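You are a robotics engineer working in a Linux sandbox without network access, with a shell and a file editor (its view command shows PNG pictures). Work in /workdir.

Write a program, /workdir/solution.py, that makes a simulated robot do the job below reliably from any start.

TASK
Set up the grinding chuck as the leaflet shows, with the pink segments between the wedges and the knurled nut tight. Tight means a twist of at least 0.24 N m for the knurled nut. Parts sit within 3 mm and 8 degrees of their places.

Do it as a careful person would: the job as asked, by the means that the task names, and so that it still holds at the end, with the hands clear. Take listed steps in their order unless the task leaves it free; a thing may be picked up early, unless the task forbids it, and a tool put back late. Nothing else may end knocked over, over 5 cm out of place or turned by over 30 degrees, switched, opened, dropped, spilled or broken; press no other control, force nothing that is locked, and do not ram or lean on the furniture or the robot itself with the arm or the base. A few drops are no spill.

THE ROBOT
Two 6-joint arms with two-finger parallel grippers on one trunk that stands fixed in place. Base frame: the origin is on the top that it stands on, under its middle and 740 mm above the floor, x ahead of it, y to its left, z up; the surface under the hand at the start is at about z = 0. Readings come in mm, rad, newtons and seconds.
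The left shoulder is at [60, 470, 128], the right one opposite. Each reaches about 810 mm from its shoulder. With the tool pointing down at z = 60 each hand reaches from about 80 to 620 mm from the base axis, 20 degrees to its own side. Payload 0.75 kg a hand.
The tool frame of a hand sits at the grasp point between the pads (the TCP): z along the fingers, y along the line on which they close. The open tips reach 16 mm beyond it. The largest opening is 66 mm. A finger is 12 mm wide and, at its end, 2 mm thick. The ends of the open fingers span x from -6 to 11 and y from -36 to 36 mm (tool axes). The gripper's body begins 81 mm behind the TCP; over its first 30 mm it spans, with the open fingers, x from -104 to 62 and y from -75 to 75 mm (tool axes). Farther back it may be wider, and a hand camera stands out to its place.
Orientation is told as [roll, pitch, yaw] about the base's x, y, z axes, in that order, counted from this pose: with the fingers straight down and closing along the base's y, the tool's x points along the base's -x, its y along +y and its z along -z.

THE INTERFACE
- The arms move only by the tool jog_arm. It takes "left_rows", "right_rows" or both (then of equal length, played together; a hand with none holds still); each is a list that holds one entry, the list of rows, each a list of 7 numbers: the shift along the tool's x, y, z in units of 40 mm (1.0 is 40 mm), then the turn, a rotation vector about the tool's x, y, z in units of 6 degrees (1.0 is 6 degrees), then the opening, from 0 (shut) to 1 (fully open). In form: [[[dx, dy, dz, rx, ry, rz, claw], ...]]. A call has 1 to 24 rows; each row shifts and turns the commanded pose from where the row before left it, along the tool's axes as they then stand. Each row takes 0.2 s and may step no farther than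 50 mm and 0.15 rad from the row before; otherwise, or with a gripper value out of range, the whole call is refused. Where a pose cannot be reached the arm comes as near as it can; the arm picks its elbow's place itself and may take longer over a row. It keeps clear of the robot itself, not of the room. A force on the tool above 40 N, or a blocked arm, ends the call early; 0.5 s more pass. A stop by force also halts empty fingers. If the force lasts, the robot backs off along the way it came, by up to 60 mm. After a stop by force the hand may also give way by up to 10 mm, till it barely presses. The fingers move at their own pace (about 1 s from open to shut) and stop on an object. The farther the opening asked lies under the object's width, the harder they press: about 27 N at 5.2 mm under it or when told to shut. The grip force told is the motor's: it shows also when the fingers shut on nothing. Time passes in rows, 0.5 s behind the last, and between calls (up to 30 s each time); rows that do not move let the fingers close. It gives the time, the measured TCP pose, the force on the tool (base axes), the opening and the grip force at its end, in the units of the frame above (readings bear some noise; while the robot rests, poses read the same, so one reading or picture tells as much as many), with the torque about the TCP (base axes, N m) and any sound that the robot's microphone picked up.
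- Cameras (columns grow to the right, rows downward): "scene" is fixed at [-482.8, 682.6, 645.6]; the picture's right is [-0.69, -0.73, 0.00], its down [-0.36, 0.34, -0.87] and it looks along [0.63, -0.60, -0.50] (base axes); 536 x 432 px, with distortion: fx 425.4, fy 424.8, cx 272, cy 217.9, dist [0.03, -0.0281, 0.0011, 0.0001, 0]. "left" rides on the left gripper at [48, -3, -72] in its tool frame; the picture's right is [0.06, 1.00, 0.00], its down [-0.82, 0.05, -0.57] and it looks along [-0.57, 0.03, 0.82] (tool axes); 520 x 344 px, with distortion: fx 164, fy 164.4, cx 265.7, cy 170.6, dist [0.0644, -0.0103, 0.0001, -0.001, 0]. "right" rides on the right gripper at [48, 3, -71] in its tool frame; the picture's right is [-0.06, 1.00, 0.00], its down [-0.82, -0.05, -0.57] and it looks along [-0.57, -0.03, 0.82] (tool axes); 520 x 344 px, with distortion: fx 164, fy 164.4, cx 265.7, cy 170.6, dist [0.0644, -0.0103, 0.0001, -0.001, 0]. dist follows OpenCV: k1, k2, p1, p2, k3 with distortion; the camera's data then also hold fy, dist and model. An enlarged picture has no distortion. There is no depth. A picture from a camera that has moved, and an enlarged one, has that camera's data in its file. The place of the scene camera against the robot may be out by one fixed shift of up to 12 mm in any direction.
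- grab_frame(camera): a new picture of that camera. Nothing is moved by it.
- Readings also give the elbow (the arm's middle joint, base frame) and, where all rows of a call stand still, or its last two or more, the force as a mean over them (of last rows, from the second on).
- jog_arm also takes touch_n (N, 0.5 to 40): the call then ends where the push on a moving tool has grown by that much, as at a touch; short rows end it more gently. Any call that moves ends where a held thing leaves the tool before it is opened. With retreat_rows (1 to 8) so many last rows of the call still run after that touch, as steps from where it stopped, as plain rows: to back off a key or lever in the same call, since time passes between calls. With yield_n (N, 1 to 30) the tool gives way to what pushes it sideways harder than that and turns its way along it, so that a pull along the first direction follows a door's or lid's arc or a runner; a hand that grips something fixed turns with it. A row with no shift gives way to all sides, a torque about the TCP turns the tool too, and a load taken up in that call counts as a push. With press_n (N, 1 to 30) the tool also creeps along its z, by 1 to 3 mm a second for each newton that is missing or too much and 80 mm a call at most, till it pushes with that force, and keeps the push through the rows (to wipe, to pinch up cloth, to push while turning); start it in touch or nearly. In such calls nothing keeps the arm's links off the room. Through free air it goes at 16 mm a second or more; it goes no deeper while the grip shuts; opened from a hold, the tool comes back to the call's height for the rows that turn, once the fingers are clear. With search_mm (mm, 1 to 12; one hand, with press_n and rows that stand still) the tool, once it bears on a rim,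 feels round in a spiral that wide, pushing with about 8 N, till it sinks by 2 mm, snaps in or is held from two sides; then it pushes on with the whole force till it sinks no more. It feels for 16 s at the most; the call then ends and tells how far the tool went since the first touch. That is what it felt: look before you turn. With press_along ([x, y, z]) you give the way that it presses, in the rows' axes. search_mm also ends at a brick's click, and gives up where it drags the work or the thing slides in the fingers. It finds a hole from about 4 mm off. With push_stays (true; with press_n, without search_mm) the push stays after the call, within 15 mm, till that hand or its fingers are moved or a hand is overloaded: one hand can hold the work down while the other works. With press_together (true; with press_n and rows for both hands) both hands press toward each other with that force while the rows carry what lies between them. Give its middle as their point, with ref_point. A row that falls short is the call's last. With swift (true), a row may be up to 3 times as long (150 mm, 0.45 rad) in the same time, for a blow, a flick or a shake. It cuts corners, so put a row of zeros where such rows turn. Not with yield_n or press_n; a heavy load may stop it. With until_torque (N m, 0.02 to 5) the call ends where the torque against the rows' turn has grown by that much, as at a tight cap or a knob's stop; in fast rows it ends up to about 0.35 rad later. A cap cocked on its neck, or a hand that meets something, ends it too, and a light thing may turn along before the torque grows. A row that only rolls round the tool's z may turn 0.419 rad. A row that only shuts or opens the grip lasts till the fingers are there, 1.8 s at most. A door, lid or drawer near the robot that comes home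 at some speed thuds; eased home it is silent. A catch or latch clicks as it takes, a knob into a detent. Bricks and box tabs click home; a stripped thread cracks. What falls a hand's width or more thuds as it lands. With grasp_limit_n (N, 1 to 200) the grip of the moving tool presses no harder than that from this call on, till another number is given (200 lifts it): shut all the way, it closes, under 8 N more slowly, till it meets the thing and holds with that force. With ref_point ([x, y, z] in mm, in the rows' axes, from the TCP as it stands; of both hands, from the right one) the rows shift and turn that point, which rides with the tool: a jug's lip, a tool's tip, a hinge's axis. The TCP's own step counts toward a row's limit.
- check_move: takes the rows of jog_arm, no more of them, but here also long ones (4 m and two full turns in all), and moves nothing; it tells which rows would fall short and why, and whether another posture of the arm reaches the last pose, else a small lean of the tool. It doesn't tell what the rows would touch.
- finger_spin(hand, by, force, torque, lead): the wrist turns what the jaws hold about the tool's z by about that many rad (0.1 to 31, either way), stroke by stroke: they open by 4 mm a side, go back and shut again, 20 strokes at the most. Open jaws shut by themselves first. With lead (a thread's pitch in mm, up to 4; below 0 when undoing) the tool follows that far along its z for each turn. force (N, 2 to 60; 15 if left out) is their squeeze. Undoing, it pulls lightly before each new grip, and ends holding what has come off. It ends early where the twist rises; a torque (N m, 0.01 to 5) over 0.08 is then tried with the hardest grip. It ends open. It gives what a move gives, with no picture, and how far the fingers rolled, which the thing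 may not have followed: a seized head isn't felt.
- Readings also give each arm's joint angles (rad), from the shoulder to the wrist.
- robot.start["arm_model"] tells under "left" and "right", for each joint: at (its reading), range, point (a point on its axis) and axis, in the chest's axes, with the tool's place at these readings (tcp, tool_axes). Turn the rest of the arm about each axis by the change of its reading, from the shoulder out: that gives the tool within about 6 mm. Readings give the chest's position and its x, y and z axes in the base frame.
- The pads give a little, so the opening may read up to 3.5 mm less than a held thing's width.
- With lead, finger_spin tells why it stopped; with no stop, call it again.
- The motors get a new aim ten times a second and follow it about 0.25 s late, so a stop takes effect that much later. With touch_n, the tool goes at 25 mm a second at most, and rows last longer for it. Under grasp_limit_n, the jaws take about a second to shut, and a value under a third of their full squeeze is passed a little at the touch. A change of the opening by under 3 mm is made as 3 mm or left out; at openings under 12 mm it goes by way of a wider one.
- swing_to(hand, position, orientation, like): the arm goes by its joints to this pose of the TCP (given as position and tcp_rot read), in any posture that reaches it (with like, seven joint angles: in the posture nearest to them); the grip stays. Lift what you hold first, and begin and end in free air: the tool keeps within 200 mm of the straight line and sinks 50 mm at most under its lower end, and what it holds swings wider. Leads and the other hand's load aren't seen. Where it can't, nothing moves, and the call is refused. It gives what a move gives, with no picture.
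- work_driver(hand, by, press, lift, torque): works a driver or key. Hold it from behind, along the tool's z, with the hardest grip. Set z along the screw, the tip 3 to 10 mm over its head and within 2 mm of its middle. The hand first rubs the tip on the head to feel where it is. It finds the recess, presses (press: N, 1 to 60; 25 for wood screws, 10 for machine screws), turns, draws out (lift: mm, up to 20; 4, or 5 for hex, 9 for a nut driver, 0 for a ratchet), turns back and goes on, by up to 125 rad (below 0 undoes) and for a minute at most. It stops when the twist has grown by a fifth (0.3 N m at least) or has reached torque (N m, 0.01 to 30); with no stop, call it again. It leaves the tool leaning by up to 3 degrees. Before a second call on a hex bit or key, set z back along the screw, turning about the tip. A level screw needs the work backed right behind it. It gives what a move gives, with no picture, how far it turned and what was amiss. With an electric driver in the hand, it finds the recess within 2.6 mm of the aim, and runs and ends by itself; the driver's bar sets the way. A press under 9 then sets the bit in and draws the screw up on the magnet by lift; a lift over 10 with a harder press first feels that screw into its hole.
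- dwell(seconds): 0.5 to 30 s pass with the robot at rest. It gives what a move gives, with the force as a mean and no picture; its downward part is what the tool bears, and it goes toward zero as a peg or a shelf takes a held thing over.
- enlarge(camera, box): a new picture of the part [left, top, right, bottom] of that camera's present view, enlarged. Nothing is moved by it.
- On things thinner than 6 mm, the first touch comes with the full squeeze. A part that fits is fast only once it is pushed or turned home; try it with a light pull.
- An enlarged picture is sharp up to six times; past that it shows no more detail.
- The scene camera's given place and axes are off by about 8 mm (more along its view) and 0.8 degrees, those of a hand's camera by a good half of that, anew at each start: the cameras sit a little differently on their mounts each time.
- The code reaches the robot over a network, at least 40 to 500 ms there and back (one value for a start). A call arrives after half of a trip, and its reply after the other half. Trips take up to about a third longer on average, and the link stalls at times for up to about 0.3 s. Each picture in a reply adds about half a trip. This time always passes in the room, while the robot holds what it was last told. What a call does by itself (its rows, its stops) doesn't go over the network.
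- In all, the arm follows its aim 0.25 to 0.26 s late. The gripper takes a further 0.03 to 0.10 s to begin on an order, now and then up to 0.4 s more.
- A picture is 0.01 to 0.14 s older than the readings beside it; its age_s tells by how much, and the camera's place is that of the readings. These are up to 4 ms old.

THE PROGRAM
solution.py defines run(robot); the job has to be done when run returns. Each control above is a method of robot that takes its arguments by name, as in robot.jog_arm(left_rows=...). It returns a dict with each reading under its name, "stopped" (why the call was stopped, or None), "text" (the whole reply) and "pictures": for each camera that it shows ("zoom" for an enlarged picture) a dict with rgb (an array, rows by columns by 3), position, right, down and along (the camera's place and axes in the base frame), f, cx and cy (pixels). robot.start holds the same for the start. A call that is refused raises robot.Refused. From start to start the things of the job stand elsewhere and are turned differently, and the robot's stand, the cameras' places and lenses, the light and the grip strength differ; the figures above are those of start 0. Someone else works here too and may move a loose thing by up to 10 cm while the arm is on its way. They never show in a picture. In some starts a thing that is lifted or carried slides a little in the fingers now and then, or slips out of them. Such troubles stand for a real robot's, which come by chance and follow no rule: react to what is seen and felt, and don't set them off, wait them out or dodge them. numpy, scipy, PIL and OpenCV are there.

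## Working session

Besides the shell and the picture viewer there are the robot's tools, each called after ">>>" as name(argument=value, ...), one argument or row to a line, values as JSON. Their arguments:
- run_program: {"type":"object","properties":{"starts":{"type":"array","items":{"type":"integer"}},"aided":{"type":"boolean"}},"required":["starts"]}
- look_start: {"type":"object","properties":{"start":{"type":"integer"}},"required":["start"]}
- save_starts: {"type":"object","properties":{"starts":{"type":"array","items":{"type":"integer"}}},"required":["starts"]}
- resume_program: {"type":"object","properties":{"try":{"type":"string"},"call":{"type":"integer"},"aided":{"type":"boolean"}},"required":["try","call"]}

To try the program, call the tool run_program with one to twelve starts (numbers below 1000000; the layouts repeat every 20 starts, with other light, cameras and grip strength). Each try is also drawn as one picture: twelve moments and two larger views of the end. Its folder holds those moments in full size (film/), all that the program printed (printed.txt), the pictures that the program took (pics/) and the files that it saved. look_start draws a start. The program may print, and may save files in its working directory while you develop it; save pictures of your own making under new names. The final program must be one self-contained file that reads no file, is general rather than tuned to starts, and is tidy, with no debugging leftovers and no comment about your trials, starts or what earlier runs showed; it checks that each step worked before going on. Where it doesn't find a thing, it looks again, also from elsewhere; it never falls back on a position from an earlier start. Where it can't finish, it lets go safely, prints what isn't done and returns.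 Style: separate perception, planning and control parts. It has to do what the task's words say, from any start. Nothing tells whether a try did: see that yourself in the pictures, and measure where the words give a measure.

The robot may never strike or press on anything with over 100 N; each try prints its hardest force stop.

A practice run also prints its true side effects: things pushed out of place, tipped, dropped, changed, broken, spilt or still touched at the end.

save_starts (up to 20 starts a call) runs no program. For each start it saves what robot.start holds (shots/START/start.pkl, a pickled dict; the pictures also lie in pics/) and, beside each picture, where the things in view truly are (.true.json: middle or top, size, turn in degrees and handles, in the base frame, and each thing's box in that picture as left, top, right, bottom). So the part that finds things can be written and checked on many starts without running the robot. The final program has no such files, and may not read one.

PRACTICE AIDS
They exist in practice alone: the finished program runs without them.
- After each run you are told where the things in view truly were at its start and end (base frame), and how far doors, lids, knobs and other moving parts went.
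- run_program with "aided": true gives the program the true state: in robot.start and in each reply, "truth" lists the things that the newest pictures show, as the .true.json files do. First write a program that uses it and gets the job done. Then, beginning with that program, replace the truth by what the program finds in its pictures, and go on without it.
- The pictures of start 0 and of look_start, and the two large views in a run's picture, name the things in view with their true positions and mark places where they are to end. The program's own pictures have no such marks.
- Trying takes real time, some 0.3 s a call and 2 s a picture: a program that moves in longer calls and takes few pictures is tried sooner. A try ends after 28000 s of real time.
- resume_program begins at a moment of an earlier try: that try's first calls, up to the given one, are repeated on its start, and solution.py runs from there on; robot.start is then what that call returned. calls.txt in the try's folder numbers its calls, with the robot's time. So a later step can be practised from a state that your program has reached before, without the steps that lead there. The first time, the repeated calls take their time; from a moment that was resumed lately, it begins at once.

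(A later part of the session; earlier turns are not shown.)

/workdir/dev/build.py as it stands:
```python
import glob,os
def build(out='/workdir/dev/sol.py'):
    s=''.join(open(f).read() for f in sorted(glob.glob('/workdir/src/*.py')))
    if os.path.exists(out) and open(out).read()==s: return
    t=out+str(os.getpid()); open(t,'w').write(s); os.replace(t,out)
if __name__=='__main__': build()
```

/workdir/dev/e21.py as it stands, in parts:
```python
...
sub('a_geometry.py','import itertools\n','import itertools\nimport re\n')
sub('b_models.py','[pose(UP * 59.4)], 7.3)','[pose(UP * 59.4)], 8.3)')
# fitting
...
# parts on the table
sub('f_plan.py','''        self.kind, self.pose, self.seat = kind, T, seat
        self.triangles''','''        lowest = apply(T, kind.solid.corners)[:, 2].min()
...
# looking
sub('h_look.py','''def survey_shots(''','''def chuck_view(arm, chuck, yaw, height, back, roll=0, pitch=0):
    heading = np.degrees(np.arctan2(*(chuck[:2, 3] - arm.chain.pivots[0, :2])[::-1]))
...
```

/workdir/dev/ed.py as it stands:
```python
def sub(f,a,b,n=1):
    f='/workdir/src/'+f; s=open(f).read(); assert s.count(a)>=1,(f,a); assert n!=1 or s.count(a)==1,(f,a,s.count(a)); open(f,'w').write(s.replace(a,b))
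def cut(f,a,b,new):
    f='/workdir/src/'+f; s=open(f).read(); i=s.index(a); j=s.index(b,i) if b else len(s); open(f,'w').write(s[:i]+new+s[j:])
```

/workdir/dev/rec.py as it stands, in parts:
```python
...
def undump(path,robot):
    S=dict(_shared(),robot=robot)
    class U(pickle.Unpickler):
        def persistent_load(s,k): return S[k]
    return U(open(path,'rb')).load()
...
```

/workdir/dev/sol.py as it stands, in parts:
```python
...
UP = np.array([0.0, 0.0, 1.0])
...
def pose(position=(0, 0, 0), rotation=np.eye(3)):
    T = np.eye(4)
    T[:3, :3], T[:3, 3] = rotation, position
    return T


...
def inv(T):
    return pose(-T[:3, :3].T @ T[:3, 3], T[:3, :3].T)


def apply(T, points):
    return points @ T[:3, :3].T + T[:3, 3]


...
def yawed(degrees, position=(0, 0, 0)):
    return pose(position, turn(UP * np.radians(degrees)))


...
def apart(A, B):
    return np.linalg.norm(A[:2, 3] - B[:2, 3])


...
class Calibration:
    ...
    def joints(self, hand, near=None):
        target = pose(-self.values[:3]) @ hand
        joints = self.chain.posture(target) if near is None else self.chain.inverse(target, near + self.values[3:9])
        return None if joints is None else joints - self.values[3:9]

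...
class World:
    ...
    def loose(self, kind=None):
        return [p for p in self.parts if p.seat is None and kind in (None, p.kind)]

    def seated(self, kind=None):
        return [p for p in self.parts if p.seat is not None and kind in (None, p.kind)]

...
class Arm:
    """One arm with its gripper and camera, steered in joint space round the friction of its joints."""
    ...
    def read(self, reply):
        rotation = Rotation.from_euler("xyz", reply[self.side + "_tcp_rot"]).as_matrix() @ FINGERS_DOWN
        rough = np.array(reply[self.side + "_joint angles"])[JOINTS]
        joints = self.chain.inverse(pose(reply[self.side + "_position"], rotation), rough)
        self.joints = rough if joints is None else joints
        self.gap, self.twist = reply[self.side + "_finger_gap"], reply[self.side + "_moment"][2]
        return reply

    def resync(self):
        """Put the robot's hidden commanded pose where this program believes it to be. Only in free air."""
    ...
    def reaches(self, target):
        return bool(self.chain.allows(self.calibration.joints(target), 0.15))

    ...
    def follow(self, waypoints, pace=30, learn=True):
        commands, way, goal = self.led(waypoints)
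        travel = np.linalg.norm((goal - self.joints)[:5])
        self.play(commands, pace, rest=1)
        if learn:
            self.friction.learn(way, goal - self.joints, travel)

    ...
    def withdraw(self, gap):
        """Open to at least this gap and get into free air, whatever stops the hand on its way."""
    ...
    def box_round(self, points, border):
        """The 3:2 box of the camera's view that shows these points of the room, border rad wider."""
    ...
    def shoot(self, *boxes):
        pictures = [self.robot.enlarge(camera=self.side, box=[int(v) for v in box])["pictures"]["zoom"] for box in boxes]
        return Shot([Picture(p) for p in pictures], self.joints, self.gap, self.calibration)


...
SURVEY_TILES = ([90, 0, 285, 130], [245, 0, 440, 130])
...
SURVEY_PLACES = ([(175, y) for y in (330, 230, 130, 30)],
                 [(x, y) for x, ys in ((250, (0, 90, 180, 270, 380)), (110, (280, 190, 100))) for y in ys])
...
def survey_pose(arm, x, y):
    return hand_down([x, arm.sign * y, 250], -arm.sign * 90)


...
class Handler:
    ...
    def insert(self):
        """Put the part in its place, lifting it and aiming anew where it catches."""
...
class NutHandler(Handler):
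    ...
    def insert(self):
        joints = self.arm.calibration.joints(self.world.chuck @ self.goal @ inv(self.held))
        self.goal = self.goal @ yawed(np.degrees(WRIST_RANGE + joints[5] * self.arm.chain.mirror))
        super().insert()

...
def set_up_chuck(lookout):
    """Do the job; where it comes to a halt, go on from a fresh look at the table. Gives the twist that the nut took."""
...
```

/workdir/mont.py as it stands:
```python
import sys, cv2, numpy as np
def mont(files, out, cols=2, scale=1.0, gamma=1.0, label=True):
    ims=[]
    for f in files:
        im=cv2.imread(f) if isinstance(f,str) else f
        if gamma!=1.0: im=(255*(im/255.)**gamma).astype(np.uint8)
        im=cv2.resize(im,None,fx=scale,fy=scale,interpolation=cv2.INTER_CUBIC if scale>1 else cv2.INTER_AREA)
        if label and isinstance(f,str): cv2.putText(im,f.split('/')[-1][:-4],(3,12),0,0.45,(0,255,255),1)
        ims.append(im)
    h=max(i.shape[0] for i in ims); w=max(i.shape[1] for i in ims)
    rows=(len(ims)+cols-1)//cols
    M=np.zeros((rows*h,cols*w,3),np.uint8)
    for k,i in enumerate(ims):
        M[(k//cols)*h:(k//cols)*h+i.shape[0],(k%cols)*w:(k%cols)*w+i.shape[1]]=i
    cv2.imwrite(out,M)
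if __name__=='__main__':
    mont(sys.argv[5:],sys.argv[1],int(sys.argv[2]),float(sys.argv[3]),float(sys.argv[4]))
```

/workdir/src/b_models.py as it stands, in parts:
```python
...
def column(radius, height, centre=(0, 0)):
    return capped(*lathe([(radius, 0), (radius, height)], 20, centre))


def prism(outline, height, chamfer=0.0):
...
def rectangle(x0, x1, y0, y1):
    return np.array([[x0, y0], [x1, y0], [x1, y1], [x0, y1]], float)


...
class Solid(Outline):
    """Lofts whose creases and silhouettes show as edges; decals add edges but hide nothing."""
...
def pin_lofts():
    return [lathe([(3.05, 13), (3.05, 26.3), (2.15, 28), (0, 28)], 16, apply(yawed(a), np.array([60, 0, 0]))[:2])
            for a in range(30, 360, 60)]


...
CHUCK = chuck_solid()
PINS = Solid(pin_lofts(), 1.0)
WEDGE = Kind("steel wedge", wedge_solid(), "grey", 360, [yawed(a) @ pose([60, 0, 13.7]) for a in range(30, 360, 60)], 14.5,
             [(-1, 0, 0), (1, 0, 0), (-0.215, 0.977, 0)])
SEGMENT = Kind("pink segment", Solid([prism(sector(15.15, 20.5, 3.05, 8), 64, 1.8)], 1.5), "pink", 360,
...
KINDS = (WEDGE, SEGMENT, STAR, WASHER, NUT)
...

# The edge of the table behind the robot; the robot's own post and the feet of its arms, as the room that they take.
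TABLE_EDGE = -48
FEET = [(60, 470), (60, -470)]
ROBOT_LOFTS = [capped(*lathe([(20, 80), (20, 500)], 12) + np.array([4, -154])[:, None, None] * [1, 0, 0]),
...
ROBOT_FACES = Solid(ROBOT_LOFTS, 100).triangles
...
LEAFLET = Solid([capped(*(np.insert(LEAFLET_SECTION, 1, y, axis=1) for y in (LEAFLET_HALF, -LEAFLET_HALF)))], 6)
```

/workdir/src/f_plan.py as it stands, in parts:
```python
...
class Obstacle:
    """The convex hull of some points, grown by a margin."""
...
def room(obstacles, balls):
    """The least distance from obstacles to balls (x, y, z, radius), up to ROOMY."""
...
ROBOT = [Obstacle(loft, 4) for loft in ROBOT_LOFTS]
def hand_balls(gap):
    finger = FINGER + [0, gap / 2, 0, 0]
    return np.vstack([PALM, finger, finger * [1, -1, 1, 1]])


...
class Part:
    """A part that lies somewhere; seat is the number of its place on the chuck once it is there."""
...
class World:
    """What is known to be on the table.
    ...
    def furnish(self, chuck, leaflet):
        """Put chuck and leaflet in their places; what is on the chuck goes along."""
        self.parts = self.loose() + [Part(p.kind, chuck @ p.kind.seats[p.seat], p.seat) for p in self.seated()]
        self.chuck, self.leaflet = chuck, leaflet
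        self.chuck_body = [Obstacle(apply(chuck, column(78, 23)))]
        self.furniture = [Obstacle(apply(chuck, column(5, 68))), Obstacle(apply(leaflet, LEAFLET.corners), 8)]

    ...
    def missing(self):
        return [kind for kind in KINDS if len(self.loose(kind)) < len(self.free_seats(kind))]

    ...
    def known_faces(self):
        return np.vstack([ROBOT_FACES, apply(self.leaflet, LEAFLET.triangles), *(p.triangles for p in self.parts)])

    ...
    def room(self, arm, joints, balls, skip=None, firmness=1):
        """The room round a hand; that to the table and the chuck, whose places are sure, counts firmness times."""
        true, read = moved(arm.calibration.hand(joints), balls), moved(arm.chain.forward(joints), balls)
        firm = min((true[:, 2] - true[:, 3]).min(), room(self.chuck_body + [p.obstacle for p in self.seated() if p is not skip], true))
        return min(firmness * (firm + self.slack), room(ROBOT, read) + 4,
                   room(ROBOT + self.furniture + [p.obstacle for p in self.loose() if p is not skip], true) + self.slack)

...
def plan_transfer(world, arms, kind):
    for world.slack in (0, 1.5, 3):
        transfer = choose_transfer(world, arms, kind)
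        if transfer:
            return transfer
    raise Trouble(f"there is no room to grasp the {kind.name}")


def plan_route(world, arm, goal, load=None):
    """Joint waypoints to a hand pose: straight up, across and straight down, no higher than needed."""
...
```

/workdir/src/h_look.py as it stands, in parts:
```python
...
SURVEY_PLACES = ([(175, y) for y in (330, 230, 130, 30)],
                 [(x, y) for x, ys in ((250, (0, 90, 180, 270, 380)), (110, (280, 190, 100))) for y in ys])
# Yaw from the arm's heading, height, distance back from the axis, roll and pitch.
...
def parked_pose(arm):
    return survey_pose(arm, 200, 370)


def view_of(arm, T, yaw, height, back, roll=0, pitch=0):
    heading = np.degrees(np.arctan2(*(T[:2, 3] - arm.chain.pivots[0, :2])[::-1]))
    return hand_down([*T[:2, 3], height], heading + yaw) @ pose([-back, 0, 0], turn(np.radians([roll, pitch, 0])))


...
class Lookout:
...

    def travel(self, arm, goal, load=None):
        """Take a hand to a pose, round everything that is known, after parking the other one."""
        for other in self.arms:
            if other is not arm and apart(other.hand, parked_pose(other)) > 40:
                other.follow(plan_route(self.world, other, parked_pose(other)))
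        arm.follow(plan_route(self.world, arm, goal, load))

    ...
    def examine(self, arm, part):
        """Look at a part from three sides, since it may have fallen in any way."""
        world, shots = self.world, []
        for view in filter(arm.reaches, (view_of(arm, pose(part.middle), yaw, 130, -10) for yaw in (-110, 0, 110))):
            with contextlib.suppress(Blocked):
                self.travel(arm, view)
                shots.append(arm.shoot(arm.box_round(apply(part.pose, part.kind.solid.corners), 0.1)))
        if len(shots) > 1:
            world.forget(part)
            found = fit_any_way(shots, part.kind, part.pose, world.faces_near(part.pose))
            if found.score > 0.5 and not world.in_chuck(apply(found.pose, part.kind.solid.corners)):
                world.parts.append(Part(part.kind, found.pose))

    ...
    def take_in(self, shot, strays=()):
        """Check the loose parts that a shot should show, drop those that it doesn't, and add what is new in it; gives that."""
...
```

```bash
cd /workdir/dev; cat ed.py; cat > cov.py <<'E'
from load import *
class R: start=pickle.load(open('/workdir/shots/0/start.pkl','rb'))
arms=[Arm(R,x) for x in('right','left')]
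xs=np.arange(-40,481,10); ys=np.arange(-520,521,10)
P=np.array([[x,y,10] for x in xs for y in ys],float)
def sees(arm,view,r):
    cam=view@arm.calibration.mount; ok=np.ones(len(P),bool)
    for d in((r,0,0),(-r,0,0),(0,r,0),(0,-r,0)):
        l=apply(inv(cam),P+d); ray=l[:,:2]/np.maximum(l[:,2:],1); r2=np.minimum((ray*ray).sum(1,keepdims=True),3)
        px=arm.lens['f']*ray*(1+arm.lens['dist'][0]*r2+arm.lens['dist'][1]*r2*r2)+[arm.lens['cx'],arm.lens['cy']]
        ok&=(l[:,2]>10)&(px[:,0]>SURVEY_TILES[0][0])&(px[:,0]<SURVEY_TILES[1][2])&(px[:,1]>0)&(px[:,1]<130)
    return ok
for r in(20,50):
    n=[sum(sees(a,survey_pose(a,*p),r)*1 for a in arms for p in pl if a.reaches(survey_pose(a,*p))) for pl in SURVEY_PLACES]
    print('r',r)
    for i in range(len(xs)-1,-1,-2):
        print(f'{xs[i]:4d}',''.join(('#' if n[0].reshape(len(xs),-1)[i,j] else str(min(9,sum(n[1:]).reshape(len(xs),-1)[i,j])) if sum(n[1:]).reshape(len(xs),-1)[i,j] else '.') for j in range(len(ys)-1,-1,-1)))
print([(a.side,p) for a in arms for pl in SURVEY_PLACES for p in pl if not a.reaches(survey_pose(a,*p))])
E
OMP_NUM_THREADS=1 timeout 300 python3 cov.py
```

```text
def sub(f,a,b,n=1):
    f='/workdir/src/'+f; s=open(f).read(); assert s.count(a)>=1,(f,a); assert n!=1 or s.count(a)==1,(f,a,s.count(a)); open(f,'w').write(s.replace(a,b))
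def cut(f,a,b,new):
    f='/workdir/src/'+f; s=open(f).read(); i=s.index(a); j=s.index(b,i) if b else len(s); open(f,'w').write(s[:i]+new+s[j:])
r 20
 480 ........11111111111111111111221111111221111111222222222222211111112211111112211111111111111111111........
 460 ......111111111112211##11122221##11222211##12222222###2222222###1122221###1222211###112211111111111......
 440 ......111111111112######1122######1222######2222#########2222######2221######2211######211111111111......
 420 ......111111111#########1#########1#########2###############2#########1#########1#########111111111......
 400 ......1111111################################################################################111111......
 380 ......11111###################################################################################11111......
 360 ......11111###################################################################################11111......
 340 ......11111###################################################################################11111......
 320 ......11111###################################################################################11111......
 300 ......11111###################################################################################11111......
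 280 ......11111###################################################################################11111......
 260 ......11111###################################################################################11111......
 240 ......11111###################################################################################1111.......
 220 .......1111###################################################################################1111.......
 200 .......1111###################################################################################1111.......
 180 .......1111##################################################################################11111.......
 160 .......1111##################################################################################11111.......
 140 .......11111#################################################################################11111.......
 120 .......11111#################################################################################11111.......
 100 ........1111#################################################################################1111........
  80 ........1111#################################################################################1111........
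  60 ........1111#################################################################################1111........
  40 ........1111################################################################################11111........
  20 ..........111###############################################################################111..........
   0 .............###############################################################################.............
 -20 .............###############################################################################.............
 -40 .............###############################################################################.............
r 50
 480 .............111........111......111......111......2221.....1111.....1111.....1111.......1111............
 460 ..........111111.....111111...111111...111111...1112221111..1111111..1111111..1111111....1111111.........
 440 .........1111111....1111111..1111111..1111111..11112221111..1111111..1111111..1111111....1111111.........
 420 .........1111111....#111111..1#11111..11#1111..111#222##11..1111##1..11111##..111111##...1111111.........
 400 .........1111111.####111111####11111.####1111..####222#####.1111#####11111#####11111#####1111111.........
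 380 .........11111#######111#######111#######111#######222#######111#######111#######111#######11111.........
 360 .........11111#######111#######111#######112#######222#######211#######111#######111#######11111.........
 340 .........11111#######112#######122#######222#######222#######222#######222#######221#######11111.........
 320 .........11111#######222#######222#######222#######222#######222#######222#######222#######11111.........
 300 .........11111#######222#######222#######222#######222#######222#######222#######222#######11111.........
 280 .........11111#######222#######222#######222#######222#######222#######222#######222#######11111.........
 260 .........11111#######222#######222#######222#######222#######222#######222#######222#######11111.........
 240 .........11111#######222#######222#######222#######22########22########22########22########1111..........
 220 ..........1111########22########22########22########2########22########22########22########1111..........
 200 ..........1111########22########22########22########2########22########22########22########1111..........
 180 ..........1111########22########22########22########2#######222#######222#######222#######11111..........
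 160 ..........1111########22########22########22########2#######222#######222#######222#######11111..........
 140 ..........11111#######222#######222#######222#######2#######222#######222#######222#######11111..........
 120 ..........11111#######222#######222#######222#######2#######222#######222#######222#######11111..........
 100 ...........1111#######222#######222#######222#######2#######222#######222#######222#######1111...........
  80 ...........1111#######222#######222#######222###############22########22########22########1111...........
  60 ...........1111########22########22########22###############22########22########22########1111...........
  40 ............111########22########22########22##############122#######222#######222#######1111............
  20 ...............1#######111#######112#######121#############211#######111#######111#######................
   0 ................#######111#######111#######111#############111#######111#######111#######................
 -20 ................#######111#######111#######111#############111#######111#######111#######................
 -40 .................######1111######1111######111.##########..111#####.1111#####11111#####..................
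[]
```

```bash
cd /workdir/dev; python3 - <<'E'
from ed import *
sub('b_models.py','''# The edge of the table behind the robot; the robot's own post and the feet of its arms, as the room that they take.
TABLE_EDGE = -48
''','''# The table's edge behind the robot and the window at its far edge.
TABLE_EDGE = -48
WINDOW = prism(rectangle(482, 700, -900, 900), 900)

# The robot's own post and the feet of its arms, as the room that they take.
''')
sub('b_models.py','''PINS = Solid(pin_lofts(), 1.0)
''','''PINS = Solid(pin_lofts(), 1.0)
STUD_FACES = Solid([column(6, 68)], 100).triangles
''')
sub('f_plan.py','''Obstacle(apply(leaflet, LEAFLET.corners), 8)]''','''Obstacle(apply(leaflet, LEAFLET.corners), 8), Obstacle(WINDOW)]''')
sub('f_plan.py','''        return np.vstack([ROBOT_FACES, apply(self.leaflet, LEAFLET.triangles), *(p.triangles for p in self.parts)])''',
'''        fixed = [ROBOT_FACES, apply(self.leaflet, LEAFLET.triangles), apply(self.chuck, STUD_FACES)]
        return np.vstack(fixed + [p.triangles for p in self.parts])''')
sub('h_look.py','''((250, (0, 90, 180, 270, 380)), (110, (280, 190, 100)))''','''((250, (0, 90, 180, 270, 380)), (280, (470,)), (110, (280, 190, 100)))''')
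cut('h_look.py','    def travel(self','        if len(shots) > 1:','''    def arms_out(self):
        return [arm for arm in self.arms if apart(arm.hand, parked_pose(arm)) > 40]

    def travel(self, arm, goal, load=None):
        """Take a hand to a pose, round everything that is known, after parking the other one."""
        for other in self.arms_out():
            if other is not arm:
                other.follow(plan_route(self.world, other, parked_pose(other)))
        arm.follow(plan_route(self.world, arm, goal, load))

    def visit(self, arm, view):
        """Take an empty hand to a place to look from, if there is room; tells whether it got there."""
        if not arm.reaches(view) or self.world.room(arm, arm.calibration.joints(view), hand_balls(arm.gap)) < 3:
            return False
        try:
            self.travel(arm, view)
        except Trouble as trouble:
            print(f"Looking from elsewhere: {trouble}.")
            for stuck in self.arms_out():
                stuck.withdraw(stuck.gap)
            return False
        return True

    def search(self, near):
        """Look for missing parts from more and more places, beginning near a pose."""
        for places in SURVEY_PLACES:
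            views = [(arm, survey_pose(arm, *place)) for arm in self.arms for place in places]
            for arm, view in sorted(views, key=lambda entry: apart(entry[1], near)):
                if self.world.missing() and self.visit(arm, view):
                    for part in self.take_in(arm.shoot(*SURVEY_TILES), self.world.missing()):
                        self.examine(arm, part)

    def examine(self, arm, part):
        """Look at a part from three sides, since it may have fallen in any way."""
        world, shots = self.world, []
        for yaws in ((-110, -150, -70), (0, 180), (110, 150, 70)):
            if any(self.visit(arm, view_of(arm, pose(part.middle), yaw, 130, -10)) for yaw in yaws):
                shots.append(arm.shoot(arm.box_round(apply(part.pose, part.kind.solid.corners), 0.1)))
''')
E
cat > far.py <<'E'
from load import *
# can a part that was moved anywhere be examined and picked?
class R: start=pickle.load(open('/workdir/shots/0/start.pkl','rb'))
arms=[Arm(R,x) for x in('right','left')]
kind={k.name.split()[1][:2]:k for k in KINDS}[sys.argv[1]]
rng=np.random.default_rng(0)
for x in range(450,-41,-35):
    row=''
    for y in range(490,60,-35):
        w=World(); w.furnish(pose([165,0,0]),pose([275,-50,0]))
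        w.parts=[Part(k,w.chuck@k.seats[i],i) for k in KINDS[:KINDS.index(kind)] for i in range(len(k.seats))]
        p=Part(kind,yawed(rng.uniform(0,360),[x,y,0])); pts=apply(p.pose,kind.solid.points)
        if room(ROBOT+w.furniture+w.chuck_body,np.c_[pts,pts[:,0]*0])<0 or pts[:,0].min()<-48: row+='    . '; continue
        w.parts.append(p); a=arms[1]; a.gap=50
        for b in arms: b.joints=b.calibration.joints(parked_pose(b))
        ok=lambda v:a.reaches(v) and w.room(a,a.calibration.joints(v),hand_balls(a.gap))>=3
        n=sum(any(ok(view_of(a,pose(p.middle),yaw,130,-10)) for yaw in yaws) for yaws in((-110,-150,-70),(0,180),(110,150,70)))
        try:
            t=plan_transfer(w,arms,kind); row+=f"{n}{'S' if isinstance(t,Shove) else 'T' if t.seat is None else ':'}{t.cost:3.0f} "
        except Trouble: row+=f'{n}FAIL '
    print(f'{x:4d}',row,flush=True)
E
python3 build.py; for k in cl wa we; do OMP_NUM_THREADS=1 timeout 560 python3 far.py $k > /tmp/far_$k.txt 2>&1 & done; OMP_NUM_THREADS=1 timeout 300 python3 cov.py | sed -n '30,34p;57,60p'; wait; cat /tmp/far_*.txt; nproc
```

```text
 480 1111111......111........111......111......111......2221.....1111.....1111.....1111.......1111.....1111111
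 460 1111111...111111.....111111...111111...111111...1112221111..1111111..1111111..1111111....1111111..1111111
 440 1111111..1111111....1111111..1111111..1111111..11112221111..1111111..1111111..1111111....1111111..1111111
 420 1111111..1111111....#111111..1#11111..11#1111..111#222##11..1111##1..11111##..111111##...1111111..1111111
 400 1111111..1111111.####111111####11111.####1111..####222#####.1111#####11111#####11111#####1111111..1111111
[]
 450     .     .     .     .     .     .     .     .     .     .     .     .     . 
 415 0:  9 0:  6 0:  8 0:  7 0:  7 0:  9 0:  5 0:  7     .     .     .     .     . 
 380 2:  2 2:  2 2:  2 2:  2 2:  2 2:  2 3:  3 1:  4     .     .     .     .     . 
 345 3:  2 3:  2 3:  2 3:  2 3:  2 3:  2 3:  2 2:  4     .     .     .     .     . 
 310 3:  2 3:  2 3:  2 3:  2 3:  2 3:  2 3:  2 3:  4     .     .     .     .     . 
 275 3:  2 3:  2 3:  2 3:  2 3:  2 3:  2 3:  2 3:  2     .     .     .     .     . 
 240 3:  2 3:  4 3:  2 3:  2 3:  2 3:  2 3:  2 3:  2     .     .     .     .     . 
 205     .     .     .     . 3:  2 3:  2 3:  2 3:  2 3:  2     .     .     .     . 
 170     .     .     .     .     . 3:  2 3:  2 3:  2 3:  2 3:  2     .     .     . 
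 135     .     .     .     .     .     . 3:  2 3:  2 3:  2 3:  2 3:  2     .     . 
 100     .     .     .     .     .     . 3:  2 3:  2 3:  2 3:  2 3:  2     .     . 
  65     .     .     .     .     .     . 3:  2 3:  2 3:  2 3:  2 3:  2 3:  2     . 
  30     .     .     .     .     .     . 3:  2 3:  2 3:  2 3:  2 3:  2     .     . 
  -5     .     .     .     .     .     .     .     .     .     .     .     .     . 
 -40     .     .     .     .     .     .     .     .     .     .     .     .     . 
 450 0: 24 0: 24 0: 25 0: 22 0: 22 0: 20 0: 22 0T 46 0FAIL     .     .     .     . 
 415 0: 10 0: 10 0: 10 0:  9 0: 10 0:  9 0:  9 0: 15 0: 44     .     .     .     . 
 380 2:  5 2:  5 2:  5 2:  5 2:  5 2:  5 3:  6 1:  6 0: 17     .     .     .     . 
 345 3:  5 3:  5 3:  5 3:  5 3:  5 3:  4 3:  4 2:  7 0: 16     .     .     .     . 
 310 3:  5 3:  5 3:  5 3:  4 3:  4 3:  5 3:  5 3:  7 2: 16     .     .     .     . 
 275 3:  5 3:  4 3:  4 3:  5 3:  5 3:  4 3:  4 3:  5 3:  7     .     .     .     . 
 240 3:  5 3:  7 3:  4 3:  5 3:  5 3:  5 3:  4 3:  5 3:  5 3:  7 3:  8 3:  7 3: 14 
 205 3: 15 3: 15 3: 15 3:  7 3:  5 3:  4 3:  5 3:  4 3:  4 3:  5 3:  5 3:  5     . 
 170     .     .     . 3: 22 3:  9 3:  5 3:  4 3:  4 3:  5 3:  4 3:  4 3:  4     . 
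 135     .     .     .     . 3: 22 3:  7 3:  4 3:  4 3:  4 3:  5 3:  4 3:  5     . 
 100     .     .     .     . 3T 48 3: 15 3:  4 3:  5 3:  5 3:  5 3:  4 3:  5 3:  9 
  65     .     .     .     .     . 3: 11 3:  5 3:  4 3:  5 3:  5 3:  5 3:  4 3: 18 
  30     .     .     .     . 3S-30 3: 15 3:  4 3:  4 3:  4 3:  5 3:  4 3:  7 2: 15 
  -5     .     .     .     . 3: 22 3:  7 3:  5 3:  4 3:  4 3:  4 3:  5 2:  7 0: 19 
 -40     .     .     .     .     .     .     .     .     .     .     .     .     . 
 450 0: 24 0: 24 0: 28 0: 28 0: 13 0T 32 0T 37 0: 29 0FAIL     .     .     .     . 
 415 0: 24 0:  8 0:  6 0:  7 0: 20 0:  5 0: 24 0T 52 0: 26     .     .     .     . 
 380 2:  2 2:  2 2:  3 2:  3 2:  3 2:  2 3:  6 1: 18 0: 10     .     .     .     . 
 345 3:  4 3:  1 3:  4 3:  1 3:  3 3:  2 3:  2 2: 19 0: 15     .     .     .     . 
 310 3:  1 3:  2 3:  3 3:  3 3:  1 3:  1 3:  3 3:  4 2: 10     .     .     .     . 
 275 3:  1 3:  3 3:  1 3:  3 3:  3 3:  0 3:  2 3:  1 3:  4     .     .     .     . 
 240 3:  1 3:  2 3:  0 3:  1 3:  1 3:  1 3:  1 3:  1 3:  4 3:  8 3:  6 3:  4 3:  7 
 205 3: 26 3: 27 3: 24 3:  9 3:  2 3:  3 3:  3 3:  2 3:  2 3:  1 3:  3 3:  2     . 
 170     .     .     . 3: 27 3:  7 3:  1 3:  0 3:  3 3:  1 3:  3 3:  1 3:  0     . 
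 135     .     .     .     . 3T 18 3:  4 3:  0 3:  2 3:  2 3:  3 3:  2 3:  4     . 
 100     .     .     .     . 3: 33 3: 15 3:  2 3:  1 3:  3 3:  1 3:  0 3:  1 3: 20 
  65     .     .     .     .     . 3:  5 3:  3 3:  3 3:  1 3:  3 3:  1 3:  1 3: 21 
  30     .     .     .     .     . 3:  5 3:  0 3:  3 3:  2 3:  1 3:  1 3:  3 2: 12 
  -5     .     .     .     . 3: 20 3:  5 3:  3 3:  1 3:  3 3:  3 3:  2 2:  5 0T 25 
 -40     .     .     .     .     .     .     .     .     .     .     .     .     . 
2
```

```bash
cd /workdir; cat solution.py; cat dev/rec.py; sed -n '598,612p' runs/042_start2063/calls.txt | cut -c1-170; ls runs/044_start2063 | head -40
```

```text
def run(robot):
    print(robot.start['text'])
    robot.enlarge(camera='scene',box=[130,60,470,330])
"""Recording proxy and replay for development."""
import pickle, cv2, numpy as np, time
def pack(r):
    r=dict(r)
    if r.get('pictures'): r['pictures']={k:dict(p,rgb=cv2.imencode('.webp',p['rgb'],[cv2.IMWRITE_WEBP_QUALITY,101])[1] if LOSSLESS=='webp' else cv2.imencode('.png',p['rgb'],[cv2.IMWRITE_PNG_COMPRESSION,1])[1]) for k,p in r['pictures'].items()}
    return r
LOSSLESS='png'
def unpack(r):
    r=dict(r)
    if r.get('pictures'): r['pictures']={k:dict(p,rgb=cv2.imdecode(p['rgb'],cv2.IMREAD_COLOR)) for k,p in r['pictures'].items()}
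    return r
class Recorder:
    def __init__(s,robot):
        s._r=robot; s.start=robot.start; s.Refused=robot.Refused; s.log=[('start',{},pack(robot.start))]; s.notes=[]; s.truth=robot.start.get('truth'); s.now=0
    def note(s,kind,**d): s.notes.append(dict(d,kind=kind,call=len(s.log)-1))
    def __getattr__(s,name):
        f=getattr(s._r,name)
        def call(**k):
            try: r=f(**k)
            except s.Refused as e: s.log.append((name,k,str(e))); raise
            s.log.append((name,k,pack(r))); s.truth=r.get('truth',s.truth); s.now=r.get('time_s',s.now); s.reply=r; return r
        return call
    def save(s): pickle.dump((s.log,s.notes),open('log.pkl','wb'))
class Diverged(BaseException): pass
class Replay:
    class Refused(Exception): pass
    def __init__(s,path,strict=True):
        s.log,s.old=pickle.load(open(path,'rb')); s.start=unpack(s.log[0][2]); s.i=0; s.notes=[]; s.strict=strict; s.now=0; s.truth=None
    def note(s,kind,**d): s.notes.append(dict(d,kind=kind,call=s.i))
    def __getattr__(s,name):
        def call(**k):
            s.i+=1
            if s.i>=len(s.log) or s.log[s.i][0]!=name: raise Diverged(f'call {s.i}: {name}')
            r=s.log[s.i][2]
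            if isinstance(r,str): raise s.Refused(r)
            s.now=r.get('time_s',s.now); s.reply=r; s.truth=r.get('truth',s.truth)
            return unpack(r)
        return call
def _shared():
    import sol
    d={f'k{i}':k for i,k in enumerate(sol.KINDS)}
    for i,k in enumerate(sol.KINDS):
        d[f's{i}']=k.solid
    return d
def dump(obj,path):
    S={id(v):k for k,v in _shared().items()}
    class P(pickle.Pickler):
        def persistent_id(s,o): return 'robot' if isinstance(o,(Recorder,Replay)) else S.get(id(o))
    with open(path,'wb') as f: P(f).dump(obj)
def undump(path,robot):
    S=dict(_shared(),robot=robot)
    class U(pickle.Unpickler):
        def persistent_load(s,k): return S[k]
    return U(open(path,'rb')).load()
def slim():
    import sol
    sol.Picture.__getstate__=lambda s:dict(rgb=cv2.imencode('.png',s.rgb)[1],f=s.f[0],fy=s.f[1],cx=s.centre[0]+.5,cy=s.centre[1]+.5)
    sol.Picture.__setstate__=lambda s,d:s.__init__(dict(d,rgb=cv2.imdecode(d['rgb'],1))) if 'cx' in d else s.__dict__.update(d)
slim()
598 727.5 s jog_arm
599 727.6 s enlarge
600 727.8 s enlarge
601 728.2 s check_move
602 730.6 s jog_arm
603 730.8 s enlarge
604 731.9 s jog_arm
605 734.4 s jog_arm
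606 735.2 s swing_to
607 740.3 s jog_arm
608 740.5 s enlarge
609 740.7 s enlarge
610 745.9 s jog_arm
611 746.0 s enlarge
612 751.8 s jog_arm
calls.txt
exam_570.pkl
film
film.png
log.pkl
pics
printed.txt
sol_used.txt
solution.py
state_110.pkl
state_143.pkl
state_191.pkl
state_219.pkl
state_251.pkl
state_283.pkl
state_321.pkl
state_356.pkl
state_394.pkl
state_431.pkl
state_470.pkl
state_493.pkl
state_530.pkl
state_576.pkl
state_619.pkl
state_655.pkl
state_687.pkl
state_77.pkl
state_end.pkl
survey.pkl
trace.txt
```

```bash
cd /workdir; grep -n '==\|take_in\|exam' runs/044_start2063/trace.txt | tail -12 | cut -c1-200; cat > solution.py <<'E'
import sys; sys.path.insert(0,'/workdir/dev')
import tr, rec, sol, glob
def run(robot):
    def job(r):
        h=rec.undump('/workdir/runs/044_start2063/state_576.pkl',r); L=h.lookout; L.world.slack=0; r.reply=robot.start
        L.world.furnish(L.world.chuck,L.world.leaflet)
        for a in L.arms:
            a.read(robot.start); a.claw=min(1,a.gap/sol.FULL_GAP); a.resync()
        print([(p.kind.name,p.middle,p.seat) for p in L.world.loose()],len(L.world.seated()))
        L.world.parts=L.world.seated()
        try: print(sol.set_up_chuck(L))
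        except sol.Trouble as e: print('GIVING UP',e)
    tr.run(robot,job,limit=400)
E
```

```text
105:356 == pink segment left seat 2 tilt 0 0 width 20.5 from [171.  176.8  32.1] up 1.0 t 444
117:394 == pink segment left seat 5 tilt 0 0 width 20.5 from [104.9 183.3  32. ] up 1.0 t 489
129:431 == pink segment left seat 1 tilt 0 0 width 20.5 from [ 10.5 209.6  32. ] up 1.0 t 535
141:470 == pink segment left seat None tilt 12 12 width 41 from [135.  351.2  32. ] up 1.0 t 580
148:493 == pink segment left seat 0 tilt 0 0 width 20.5 from [120. 300.  32.] up 1.0 t 611
167:530 == star clamp left seat 0 tilt 0 0 width 30 from [309.4 346.9   8.2] up 1.0 t 654
172:570  take_in - + cla(298,442)
173:570  examine clamp [298.  442.    8.3] lean 0 low 0.0 flat True
175:576 == star clamp left seat 0 tilt 0 0 width 30 from [298.1 442.3   8.2] up 1.0 t 731
187:619 == thick washer right seat 0 tilt 12 12 width 24 from [ -9.9 -86.5   4. ] up 1.0 t 785
199:655 == knurled nut right seat 0 tilt 0 0 width 32 from [ 223.6 -186.6    7.6] up 1.0 t 839
211:687 == run_down t 882
```

>>> resume_program(
  try="042_start2063",
  call=606,
  aided=true,
)

```text
start 2063: the program ran to its end; ended at 1194 s after 327 calls; force stops 0; side effects: none; picture: runs/048_start2063/film.png
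truly, at the start (base frame, mm): steel wedge middle [55.0, -144.0, 11.0], turned -160.0 degrees; grinding segment middle [170.0, 174.0, 32.0], turned 32.0 degrees; steel wedge middle [75.0, -236.0, 11.0], turned 115.0 degrees; grinding segment middle [9.0, 208.0, 32.0], turned 23.0 degrees; steel wedge middle [21.0, -283.0, 11.0], turned 5.0 degrees; grinding segment middle [134.0, 349.0, 32.0], turned -32.0 degrees; steel wedge middle [139.0, -169.0, 11.0], turned 35.0 degrees; grinding segment middle [18.0, 104.0, 32.0], turned -41.0 degrees; steel wedge middle [198.0, -276.0, 11.0], turned -1.0 degrees; grinding segment middle [104.0, 181.0, 32.0], turned -8.0 degrees; steel wedge middle [200.0, -325.0, 11.0], turned 2.0 degrees; grinding segment middle [-11.0, 282.0, 32.0], turned -20.0 degrees; star clamp middle [309.0, 345.0, 8.0], turned 99.0 degrees; thick washer middle [-12.0, -88.0, 4.0], turned 11.0 degrees; knurled nut middle [222.0, -189.0, 8.0], turned -87.0 degrees
truly, at the end (base frame, mm): steel wedge middle [113.0, -30.0, 25.0], turned -150.0 degrees; grinding segment middle [135.0, 51.0, 46.0], turned 120.0 degrees; steel wedge middle [113.0, 29.0, 25.0], turned 150.0 degrees; grinding segment middle [194.0, 50.0, 46.0], turned 60.0 degrees; steel wedge middle [164.0, -60.0, 25.0], turned -90.0 degrees; grinding segment middle [225.0, -1.0, 46.0], turned 0.0 degrees; steel wedge middle [217.0, 29.0, 25.0], turned 30.0 degrees; grinding segment middle [105.0, -1.0, 46.0], turned 180.0 degrees; steel wedge middle [216.0, -31.0, 25.0], turned -30.0 degrees; grinding segment middle [195.0, -53.0, 46.0], turned -60.0 degrees; steel wedge middle [165.0, 59.0, 25.0], turned 90.0 degrees; grinding segment middle [135.0, -53.0, 46.0], turned -120.0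 degrees; star clamp middle [164.0, 0.0, 44.0], turned -150.0 degrees; knurled nut middle [165.0, 0.0, 67.0], turned 18.0 degrees; chuck body middle [165.0, 0.0, 34.0], turned -90.0 degrees; leaflet middle [372.0, 2.0, 133.0], turned -90.0 degrees
[('knurled nut', array([ 223.6, -186.6,    7.6]), None), ('thick washer', array([ -9.9, -86.5,   4. ]), None), ('star clamp', array([298.1, 442.3,   8.2]), None)] 12
Trying again: there is no free way for the left arm.
0.29833333333333334
```

```bash
cd /workdir; cut -c1-200 runs/048_start2063/trace.txt
```

```text
2  search ['star clamp', 'thick washer', 'knurled nut']
10  take_in - + was(-10,-87)
10  examine washer [-10.  -86.6   4. ] lean 0 low -0.0 flat True
10   -> 0.69 TRUTH [-12.0, -88.0, 4.0] 0
18  take_in - + nut(223,-186)
18  examine nut [ 223.1 -186.2    7.7] lean 1 low -0.0 flat True
25   -> nut [ 224.2 -186.5    7.6] lean 0 low 0.0 flat True 0.81 TRUTH [222.0, -189.0, 8.0] 0
37  take_in - + cla(404,316)
37  examine clamp [404.2 315.7   8.2] lean 0 low -0.0 flat True
37   -> 0.72 TRUTH [403.0, 313.0, 8.0] 0
37 == star clamp left seat 0 tilt 0 0 width 30 from [404.2 315.7   8.2] up 1.0 t 812
42  part 0.63 [-0.2  0.7 -1.2  0.  -0.1  0.1]
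45  part 0.59 [-0.4 -0.2  0.  -0.1 -0.  -0. ]
52  held 0.51 [-0.1  0.1 -0.6 -0.   0.   0.2] 29.4
52 TROUBLE in travel : there is no free way for the left arm score 0.51
52  recover 29.4 True
56  held 0.54 [-0.1  0.  -0.2  0.6  0.  -0. ] 29.4
56  aim [ 0.8 -0.3 11.6  0.4 -0.   0. ] chuck
59  lower -0.4 [0.6, -1.5, 13.8]
65 == star clamp left seat 0 tilt 0 0 width 30 from [220. 300.   8.] up 1.0 t 857
69  part 0.68 [-0.4 -0.  -0.   0.1 -0.1 -0.2]
72  part 0.65 [ 0.3  0.4 -0.3 -0.2 -0.1 -0. ]
78  held 0.56 [ 0.2 -0.4 -0.6 -0.2  0.   0.3] 29.4
81  held 0.57 [ 0.2 -0.5 -0.6  0.2  0.2  0.3] 29.4
81  aim [ 0.9 -1.4 48.3  0.4  0.4 -0.1] chuck 0.45 [-0.2 -0.3 -0.2  0.3  0.2  0.3]
85  held 0.54 [ 0.2 -0.5 -0.6  0.1  0.3  0.3] 29.4
85  aim [ 0.5  0.6 51.2 -0.6 -0.1 -0.1] chuck 0.47 [-0.2 -0.4 -0.9  0.   0.3  0.3]
95  lower 0.6 [4.7, -17.5, 6.6]
97  held 0.58 [ 0.3 -0.8 -0.  -0.   0.5  0.4] 29.4
97  aim [-0.  -0.2  1.  -0.3  0.3  0.4] chuck 0.39 [-0.3 -0.7 -0.7  0.2  0.4  0. ]
102  seat clamp 0 True 0.57 386 [ 0.   1.2  1.3 -0.6  1.   0.3]
102 == thick washer right seat 0 tilt 12 12 width 24 from [-10.  -86.6   4. ] up 1.0 t 901
109  part 0.76 [-0.1 -1.1 -0.6 -0.1  0.2 -0. ]
112  part 0.75 [ 0.7 -0.1 -0.7  0.  -0.   0. ]
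119  held 0.82 [-0.5 -0.7 -0.  -0.6 -0.5  0.1] 23.1
123  held 0.78 [-0.4 -0.6 -0.  -0.8 -0.2  0.1] 23.1
123  aim [ 1.1 -0.9 27.2 -0.3  0.2 -0.1] chuck 0.59 [ 0.3 -0.6 -0.4  0.1 -0.   0.2]
131  held 0.79 [-0.4 -0.6 -0.1 -0.8 -0.   0.1] 23.1
131  aim [-0.5 -0.2 24.7  0.   0.1  0.1] chuck 0.58 [ 0.  -0.7 -0.6  0.1 -0.   0.3]
136  lower 0.1 [-4.1, -16.9, 1.4]
138  held 0.69 [-0.4 -0.6  0.3 -0.7 -0.1  0.1] 23.1
138  aim [ 0.1 -0.1  0.5 -0.2 -0.   0.1] chuck 0.56 [ 0.5 -0.9 -0.6  0.1 -0.1  0.2]
143  seat washer 0 True 0.76 211 [ 0.1 -0.2  1.2  0.3 -0.5 -0.1]
143 == knurled nut right seat 0 tilt 0 0 width 32 from [ 224.2 -186.5    7.6] up 1.0 t 962
147  part 0.82 [ 0.4 -0.4  1.9  0.1  0.1  2.4]
150  part 0.79 [ 0.  -0.4 -1.  -0.1  0.  -0.7]
157  held 0.83 [-0.6 -1.1 -0.2 -0.2  0.3  0. ] 31.1
161  held 0.86 [-0.5 -1.1 -0.1 -0.1  0.3  0.2] 31.1
161  aim [-0.2 -0.9 18.1  0.6  0.2 -0.2] chuck 0.45 [ 0.3 -0.3 -0.3  0.4 -0.   0. ]
164  lower -0.2 [1.0, 5.9, 11.6]
166  held 0.86 [-0.8 -1.4 -0.3  0.7  0.2  0.5] 31.1
166  aim [-0.  -1.   8.2  0.6  0.2  0.1] chuck 0.44 [ 0.1 -0.6 -0.6  0.5  0.1  0. ]
170  held 0.86 [-1.2 -2.3 -2.6  0.3  0.   0.6] 31.1
170  aim [-0.  -0.9  7.   0.5 -0.  34.4] chuck 0.47 [-0.1 -0.3 -0.7  0.4  0.   0.1]
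175  seat nut 0 True 0.88 318 [-0.1  0.9  7.3 -0.7  0.1 -0.4]
175 == run_down t 1007
187  regrip 0.83 6.34 hand z 1.2
194  regrip 0.82 4.71 hand z -0.9
200  regrip 0.81 3.31 hand z 0.5
207  regrip 0.81 2.06 hand z 0.2
214  regrip 0.8 0.65 hand z -0.1
243  regrip 0.8 -0.1 hand z -1.0
261  tighten 0.275 -1.84 5.1 23.7
265  regrip 0.8 -0.06 hand z -0.0
283  tighten 0.298 -1.84 4.4 23.9
287  regrip 0.8 -0.27 hand z 1.1
306  tighten 0.246 -1.77 5.1 23.9
310  regrip 0.8 -0.32 hand z 2.1
321  tighten 0.255 -2.25 4.7 23.7
327  inspect 0.49 [165.7   1.6   0.1   0.2  -0.    0.2]
327  seat segment 3 True 0.58 185 [-0.3  0.6  0.6  0.2 -0.1 -0.7]
327  seat segment 4 True 0.88 53 [ 0.1  0.7  0.9  0.5 -0.3  0.2]
327  seat segment 2 True 0.51 186 [-0.4  0.2  0.2  0.1 -0.3  0. ]
327  seat segment 5 True 0.69 139 [ 0.3  0.4 -0.2  0.4 -0.3  0.3]
327  seat segment 1 True 0.56 223 [-1.3 -0.1  1.2 -0.  -0.5  0.6]
327  seat segment 0 True 0.69 193 [ 0.1 -0.9  1.  -0.3 -0.2 -0.6]
327 end t 1194 cpu 17
```

```bash
cd /workdir; grep -l finger_spin runs/*/calls.txt | head -20; cat dev/tq2.py; cat dev/tq.py; df -h /workdir | tail -1
```

```text
runs/012_start56/calls.txt
runs/016_start56/calls.txt
import sys,pickle,glob,numpy as np
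import cv2
D=[]
for d in sorted(sum((glob.glob(f'/workdir/runs/{a}*') for a in sys.argv[1:]),[])):
    log,_=pickle.load(open(d+'/log.pkl','rb')); pts=[]; s='right'
    idx=[i for i,(n,k,r) in enumerate(log) if n=='jog_arm' and 'until_torque' in k]
    if not idx: continue
    for i in range(idx[-1]-8,len(log)):
        n,k,r=log[i]
        if n!='jog_arm' or isinstance(r,str): continue
        s='left' if 'left_rows' in k else 'right'; rows=np.array(k[s+'_rows'][0])
        nut=[t for t in r.get('truth') or [] if 'nut' in t['name']]
        if nut and rows[0,6]==0 and rows[0,5]>0.3: pts.append((nut[0]['yaw'],r[s+'_moment'][2],r[s+'_grasp_force'],i))
    p=np.array(pts); p[:,0]=-np.degrees(np.unwrap(np.radians(p[:,0]))); 
    print(d[-3:],p[-1,2],' '.join(f'{a-p[-1,0]:.0f}:{m*100:.0f}' for a,m,*_ in p[:30]))
import sys,pickle,numpy as np
for d in sys.argv[1:]:
    log,_=pickle.load(open(f'/workdir/runs/{d}/log.pkl','rb')); print(d); cur=[]
    def flush():
        if len(cur)>4:
            print('  call',cur[0][0],'N',cur[-1][5],'nut yaw',cur[0][4],'->',cur[-1][4],'gap',cur[4][6],'->',cur[-1][6])
            print('   M  ',' '.join(f'{c[1]*100:3.0f}' for c in cur[:36])); print('   dq ',' '.join(f'{c[2]*1000:3.0f}' for c in cur[:36])); print('   yaw',' '.join(f'{c[4]-cur[0][4]:3.0f}' for c in cur[:36])); print('   off',' '.join(f'{np.linalg.norm(c[3]-cur[4][3]):3.1f}' for c in cur[:36]))
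        cur.clear()
    for i,(n,k,r) in enumerate(log):
        if n!='jog_arm' or isinstance(r,str): continue
        s='left' if 'left_rows' in k else 'right'; rows=np.array(k[s+'_rows'][0])
        if len(rows)==1 and 0.5<abs(rows[0,5])<0.8 and np.abs(rows[0,:3]).max()<.01:
            q=r[s+'_joint angles'][6]*(1 if s=='right' else -1)
            if not cur: base=q; cmd=0
            else: cmd+=rows[0,5]*np.radians(6)
            nut=[t for t in r.get('truth') or [] if 'nut' in t['name']]
            cur.append((i,r[s+'_moment'][2],cmd-(q-base),np.array(r[s+'_position'][:2]),nut[0]['yaw'] if nut else 0,r[s+'_grasp_force'],r[s+'_finger_gap']))
        elif not(len(rows)==2 and rows[0,6]==0): flush()
/dev/vda        252G   11G   71G  13% /
```

```bash
cd /workdir; for r in 012_start56 016_start56; do echo == $r; grep -c finger_spin runs/$r/calls.txt; tail -25 runs/$r/solution.py | cut -c1-200; cut -c1-400 runs/$r/printed.txt | tail -20; done; python3 dev/tq.py 048_start2063
```

```text
== 012_start56
4
import sys; sys.path.insert(0,'/workdir/dev')
import rec, x3
def run(robot):
    r=rec.Recorder(robot)
    try: x3.run(r)
    finally: r.save()
right_elbow: [104.1, -282.9, 365.9]
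chest position: [-0.0, 0.1, 127.9]
chest axes: [[1.0, 0.0, 0.0], [0.0, 1.0, 0.0], [0.0, 0.0, 1.0]]
fingers rolled: 0.052
strokes: 3
stopped: the arm has no room for the strokes
Traceback (most recent call last):
  File "solution.py", line 5, in run
    try: x3.run(r)
         ~~~~~~^^^
  File "/workdir/dev/x3.py", line 30, in run
    for a in arms: a.follow(plan_route(w,a,parked_pose(a)))
                            ~~~~~~~~~~^^^^^^^^^^^^^^^^^^^^
  File "/workdir/dev/sol.py", line 1028, in plan_route
    raise Trouble(f"there is no free way for the {arm.side} arm")
sol.Trouble: there is no free way for the right arm
== 016_start56
1
import sys; sys.path.insert(0,'/workdir/dev')
import rec, x4
def run(robot):
    r=rec.Recorder(robot)
    try: x4.run(r)
    finally: r.save()
stop -2.0307410730975253 -133.0
0.02 0.09 -34.0 31.1; 0.014 0.11 -39.0 31.1; 0.017 0.07 -43.0 31.1; 0.02 0.12 -48.0 31.1; 0.022 0.08 -52.0 31.1; 0.016 0.07 -57.0 31.1; 0.024 0.12 -61.0 31.1; 0.019 0.0 -66.0 31.1; 0.015 0.05 -71.0 31.1; 0.019 0.09 -75.0 31.1; 0.017 0.05 -80.0 31.1; 0.023 0.11 -84.0 31.1; 0.021 0.08 -89.0 31.1; 0.019 0.11 -93.0 31.1; 0.024 0.08 -98.0 31.1; 0.014 0.03 -103.0 31.1; 0.019 0.09 -107.0 31.1; 0.022 0.11
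 0.3 0.05 0.98 None [0.45, 0.03, 0.27] [-0.7, 0.0, -1.0] -163.0
 0.35 0.05 0.97 None [-0.38, 0.05, 0.33] [3.2, 16.9, 5.9] -165.0
 0.4 0.05 0.97 None [-0.41, 0.01, 0.33] [2.2, 11.2, 4.0] -167.0
 0.4 0.15 2.97 None [0.0, -0.07, 0.35] [0.6, 4.4, 3.4] -169.0
 0.5 0.2 3.98 None [0.35, 0.0, 0.04] [-5.3, -2.3, -0.6] -172.0
 0]]
fingers rolled: 2.007
strokes: 2 [-0.4, -0.01, 0.03] -173.0 1.0110785825309265 0.1
048_start2063
  call 244 N 23.7 nut yaw 38.0 -> 25.0 gap 31.1 -> 30.4
   M     2   6   4   2  27  36  25  24  24  27  29  32  32  22  26  33  12
   dq    0  -0   3   4  20  21  16  15  16  23  20  24  27  22  16  18  10
   yaw   0   0   0   0  -1  -3  -5  -5  -6  -6  -8 -10 -12 -12 -12 -13 -13
   off 1.4 1.1 0.6 1.1 0.0 0.1 0.1 0.1 0.1 0.1 0.4 0.6 1.1 1.9 2.8 3.5 4.6
  call 266 N 23.9 nut yaw 25.0 -> 22.0 gap 31.1 -> 30.8
   M     3  -2   1   0  28  25  22  29  33  29  22  27  28  34  11  21  26
   dq    0  -2   3  -0  16  19  12  18  22  19  10  14  23  24  14  13  17
   yaw   0   0   0   0   0   0   0   0  -1  -1  -1  -1  -1  -2  -2  -2  -3
   off 0.5 0.4 0.1 0.4 0.0 0.1 0.1 0.3 0.3 0.4 0.4 0.4 0.7 1.5 2.4 3.5 4.1
  call 288 N 23.9 nut yaw 22.0 -> 20.0 gap 31.1 -> 30.8
   M     4   2   7   2  31  26  25  21  27  30  28  20  26  28  28  18  20   9
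   dq    0  -3   1  -0  20  15  12  11  17  20  15  14  20  24  23   6  19   8
   yaw   0   0   0   0   0   0   0   0   0  -1  -1  -1  -1  -1  -2  -2  -2  -2
   off 0.2 0.8 1.1 0.5 0.0 0.1 0.1 0.2 0.3 0.3 0.4 0.5 0.5 1.1 2.1 3.0 3.5 4.8
  call 311 N 23.7 nut yaw 20.0 -> 18.0 gap 31.1 -> 30.8
   M     7  -1   7   5  27  30  32  28  29   9
   dq    0  -3  -3  -0  18  22  23  13  22   5
   yaw   0   0   0   0  -1  -1  -1  -2  -2  -2
   off 0.8 0.4 1.0 0.9 0.0 0.8 1.6 2.7 3.5 4.3
```

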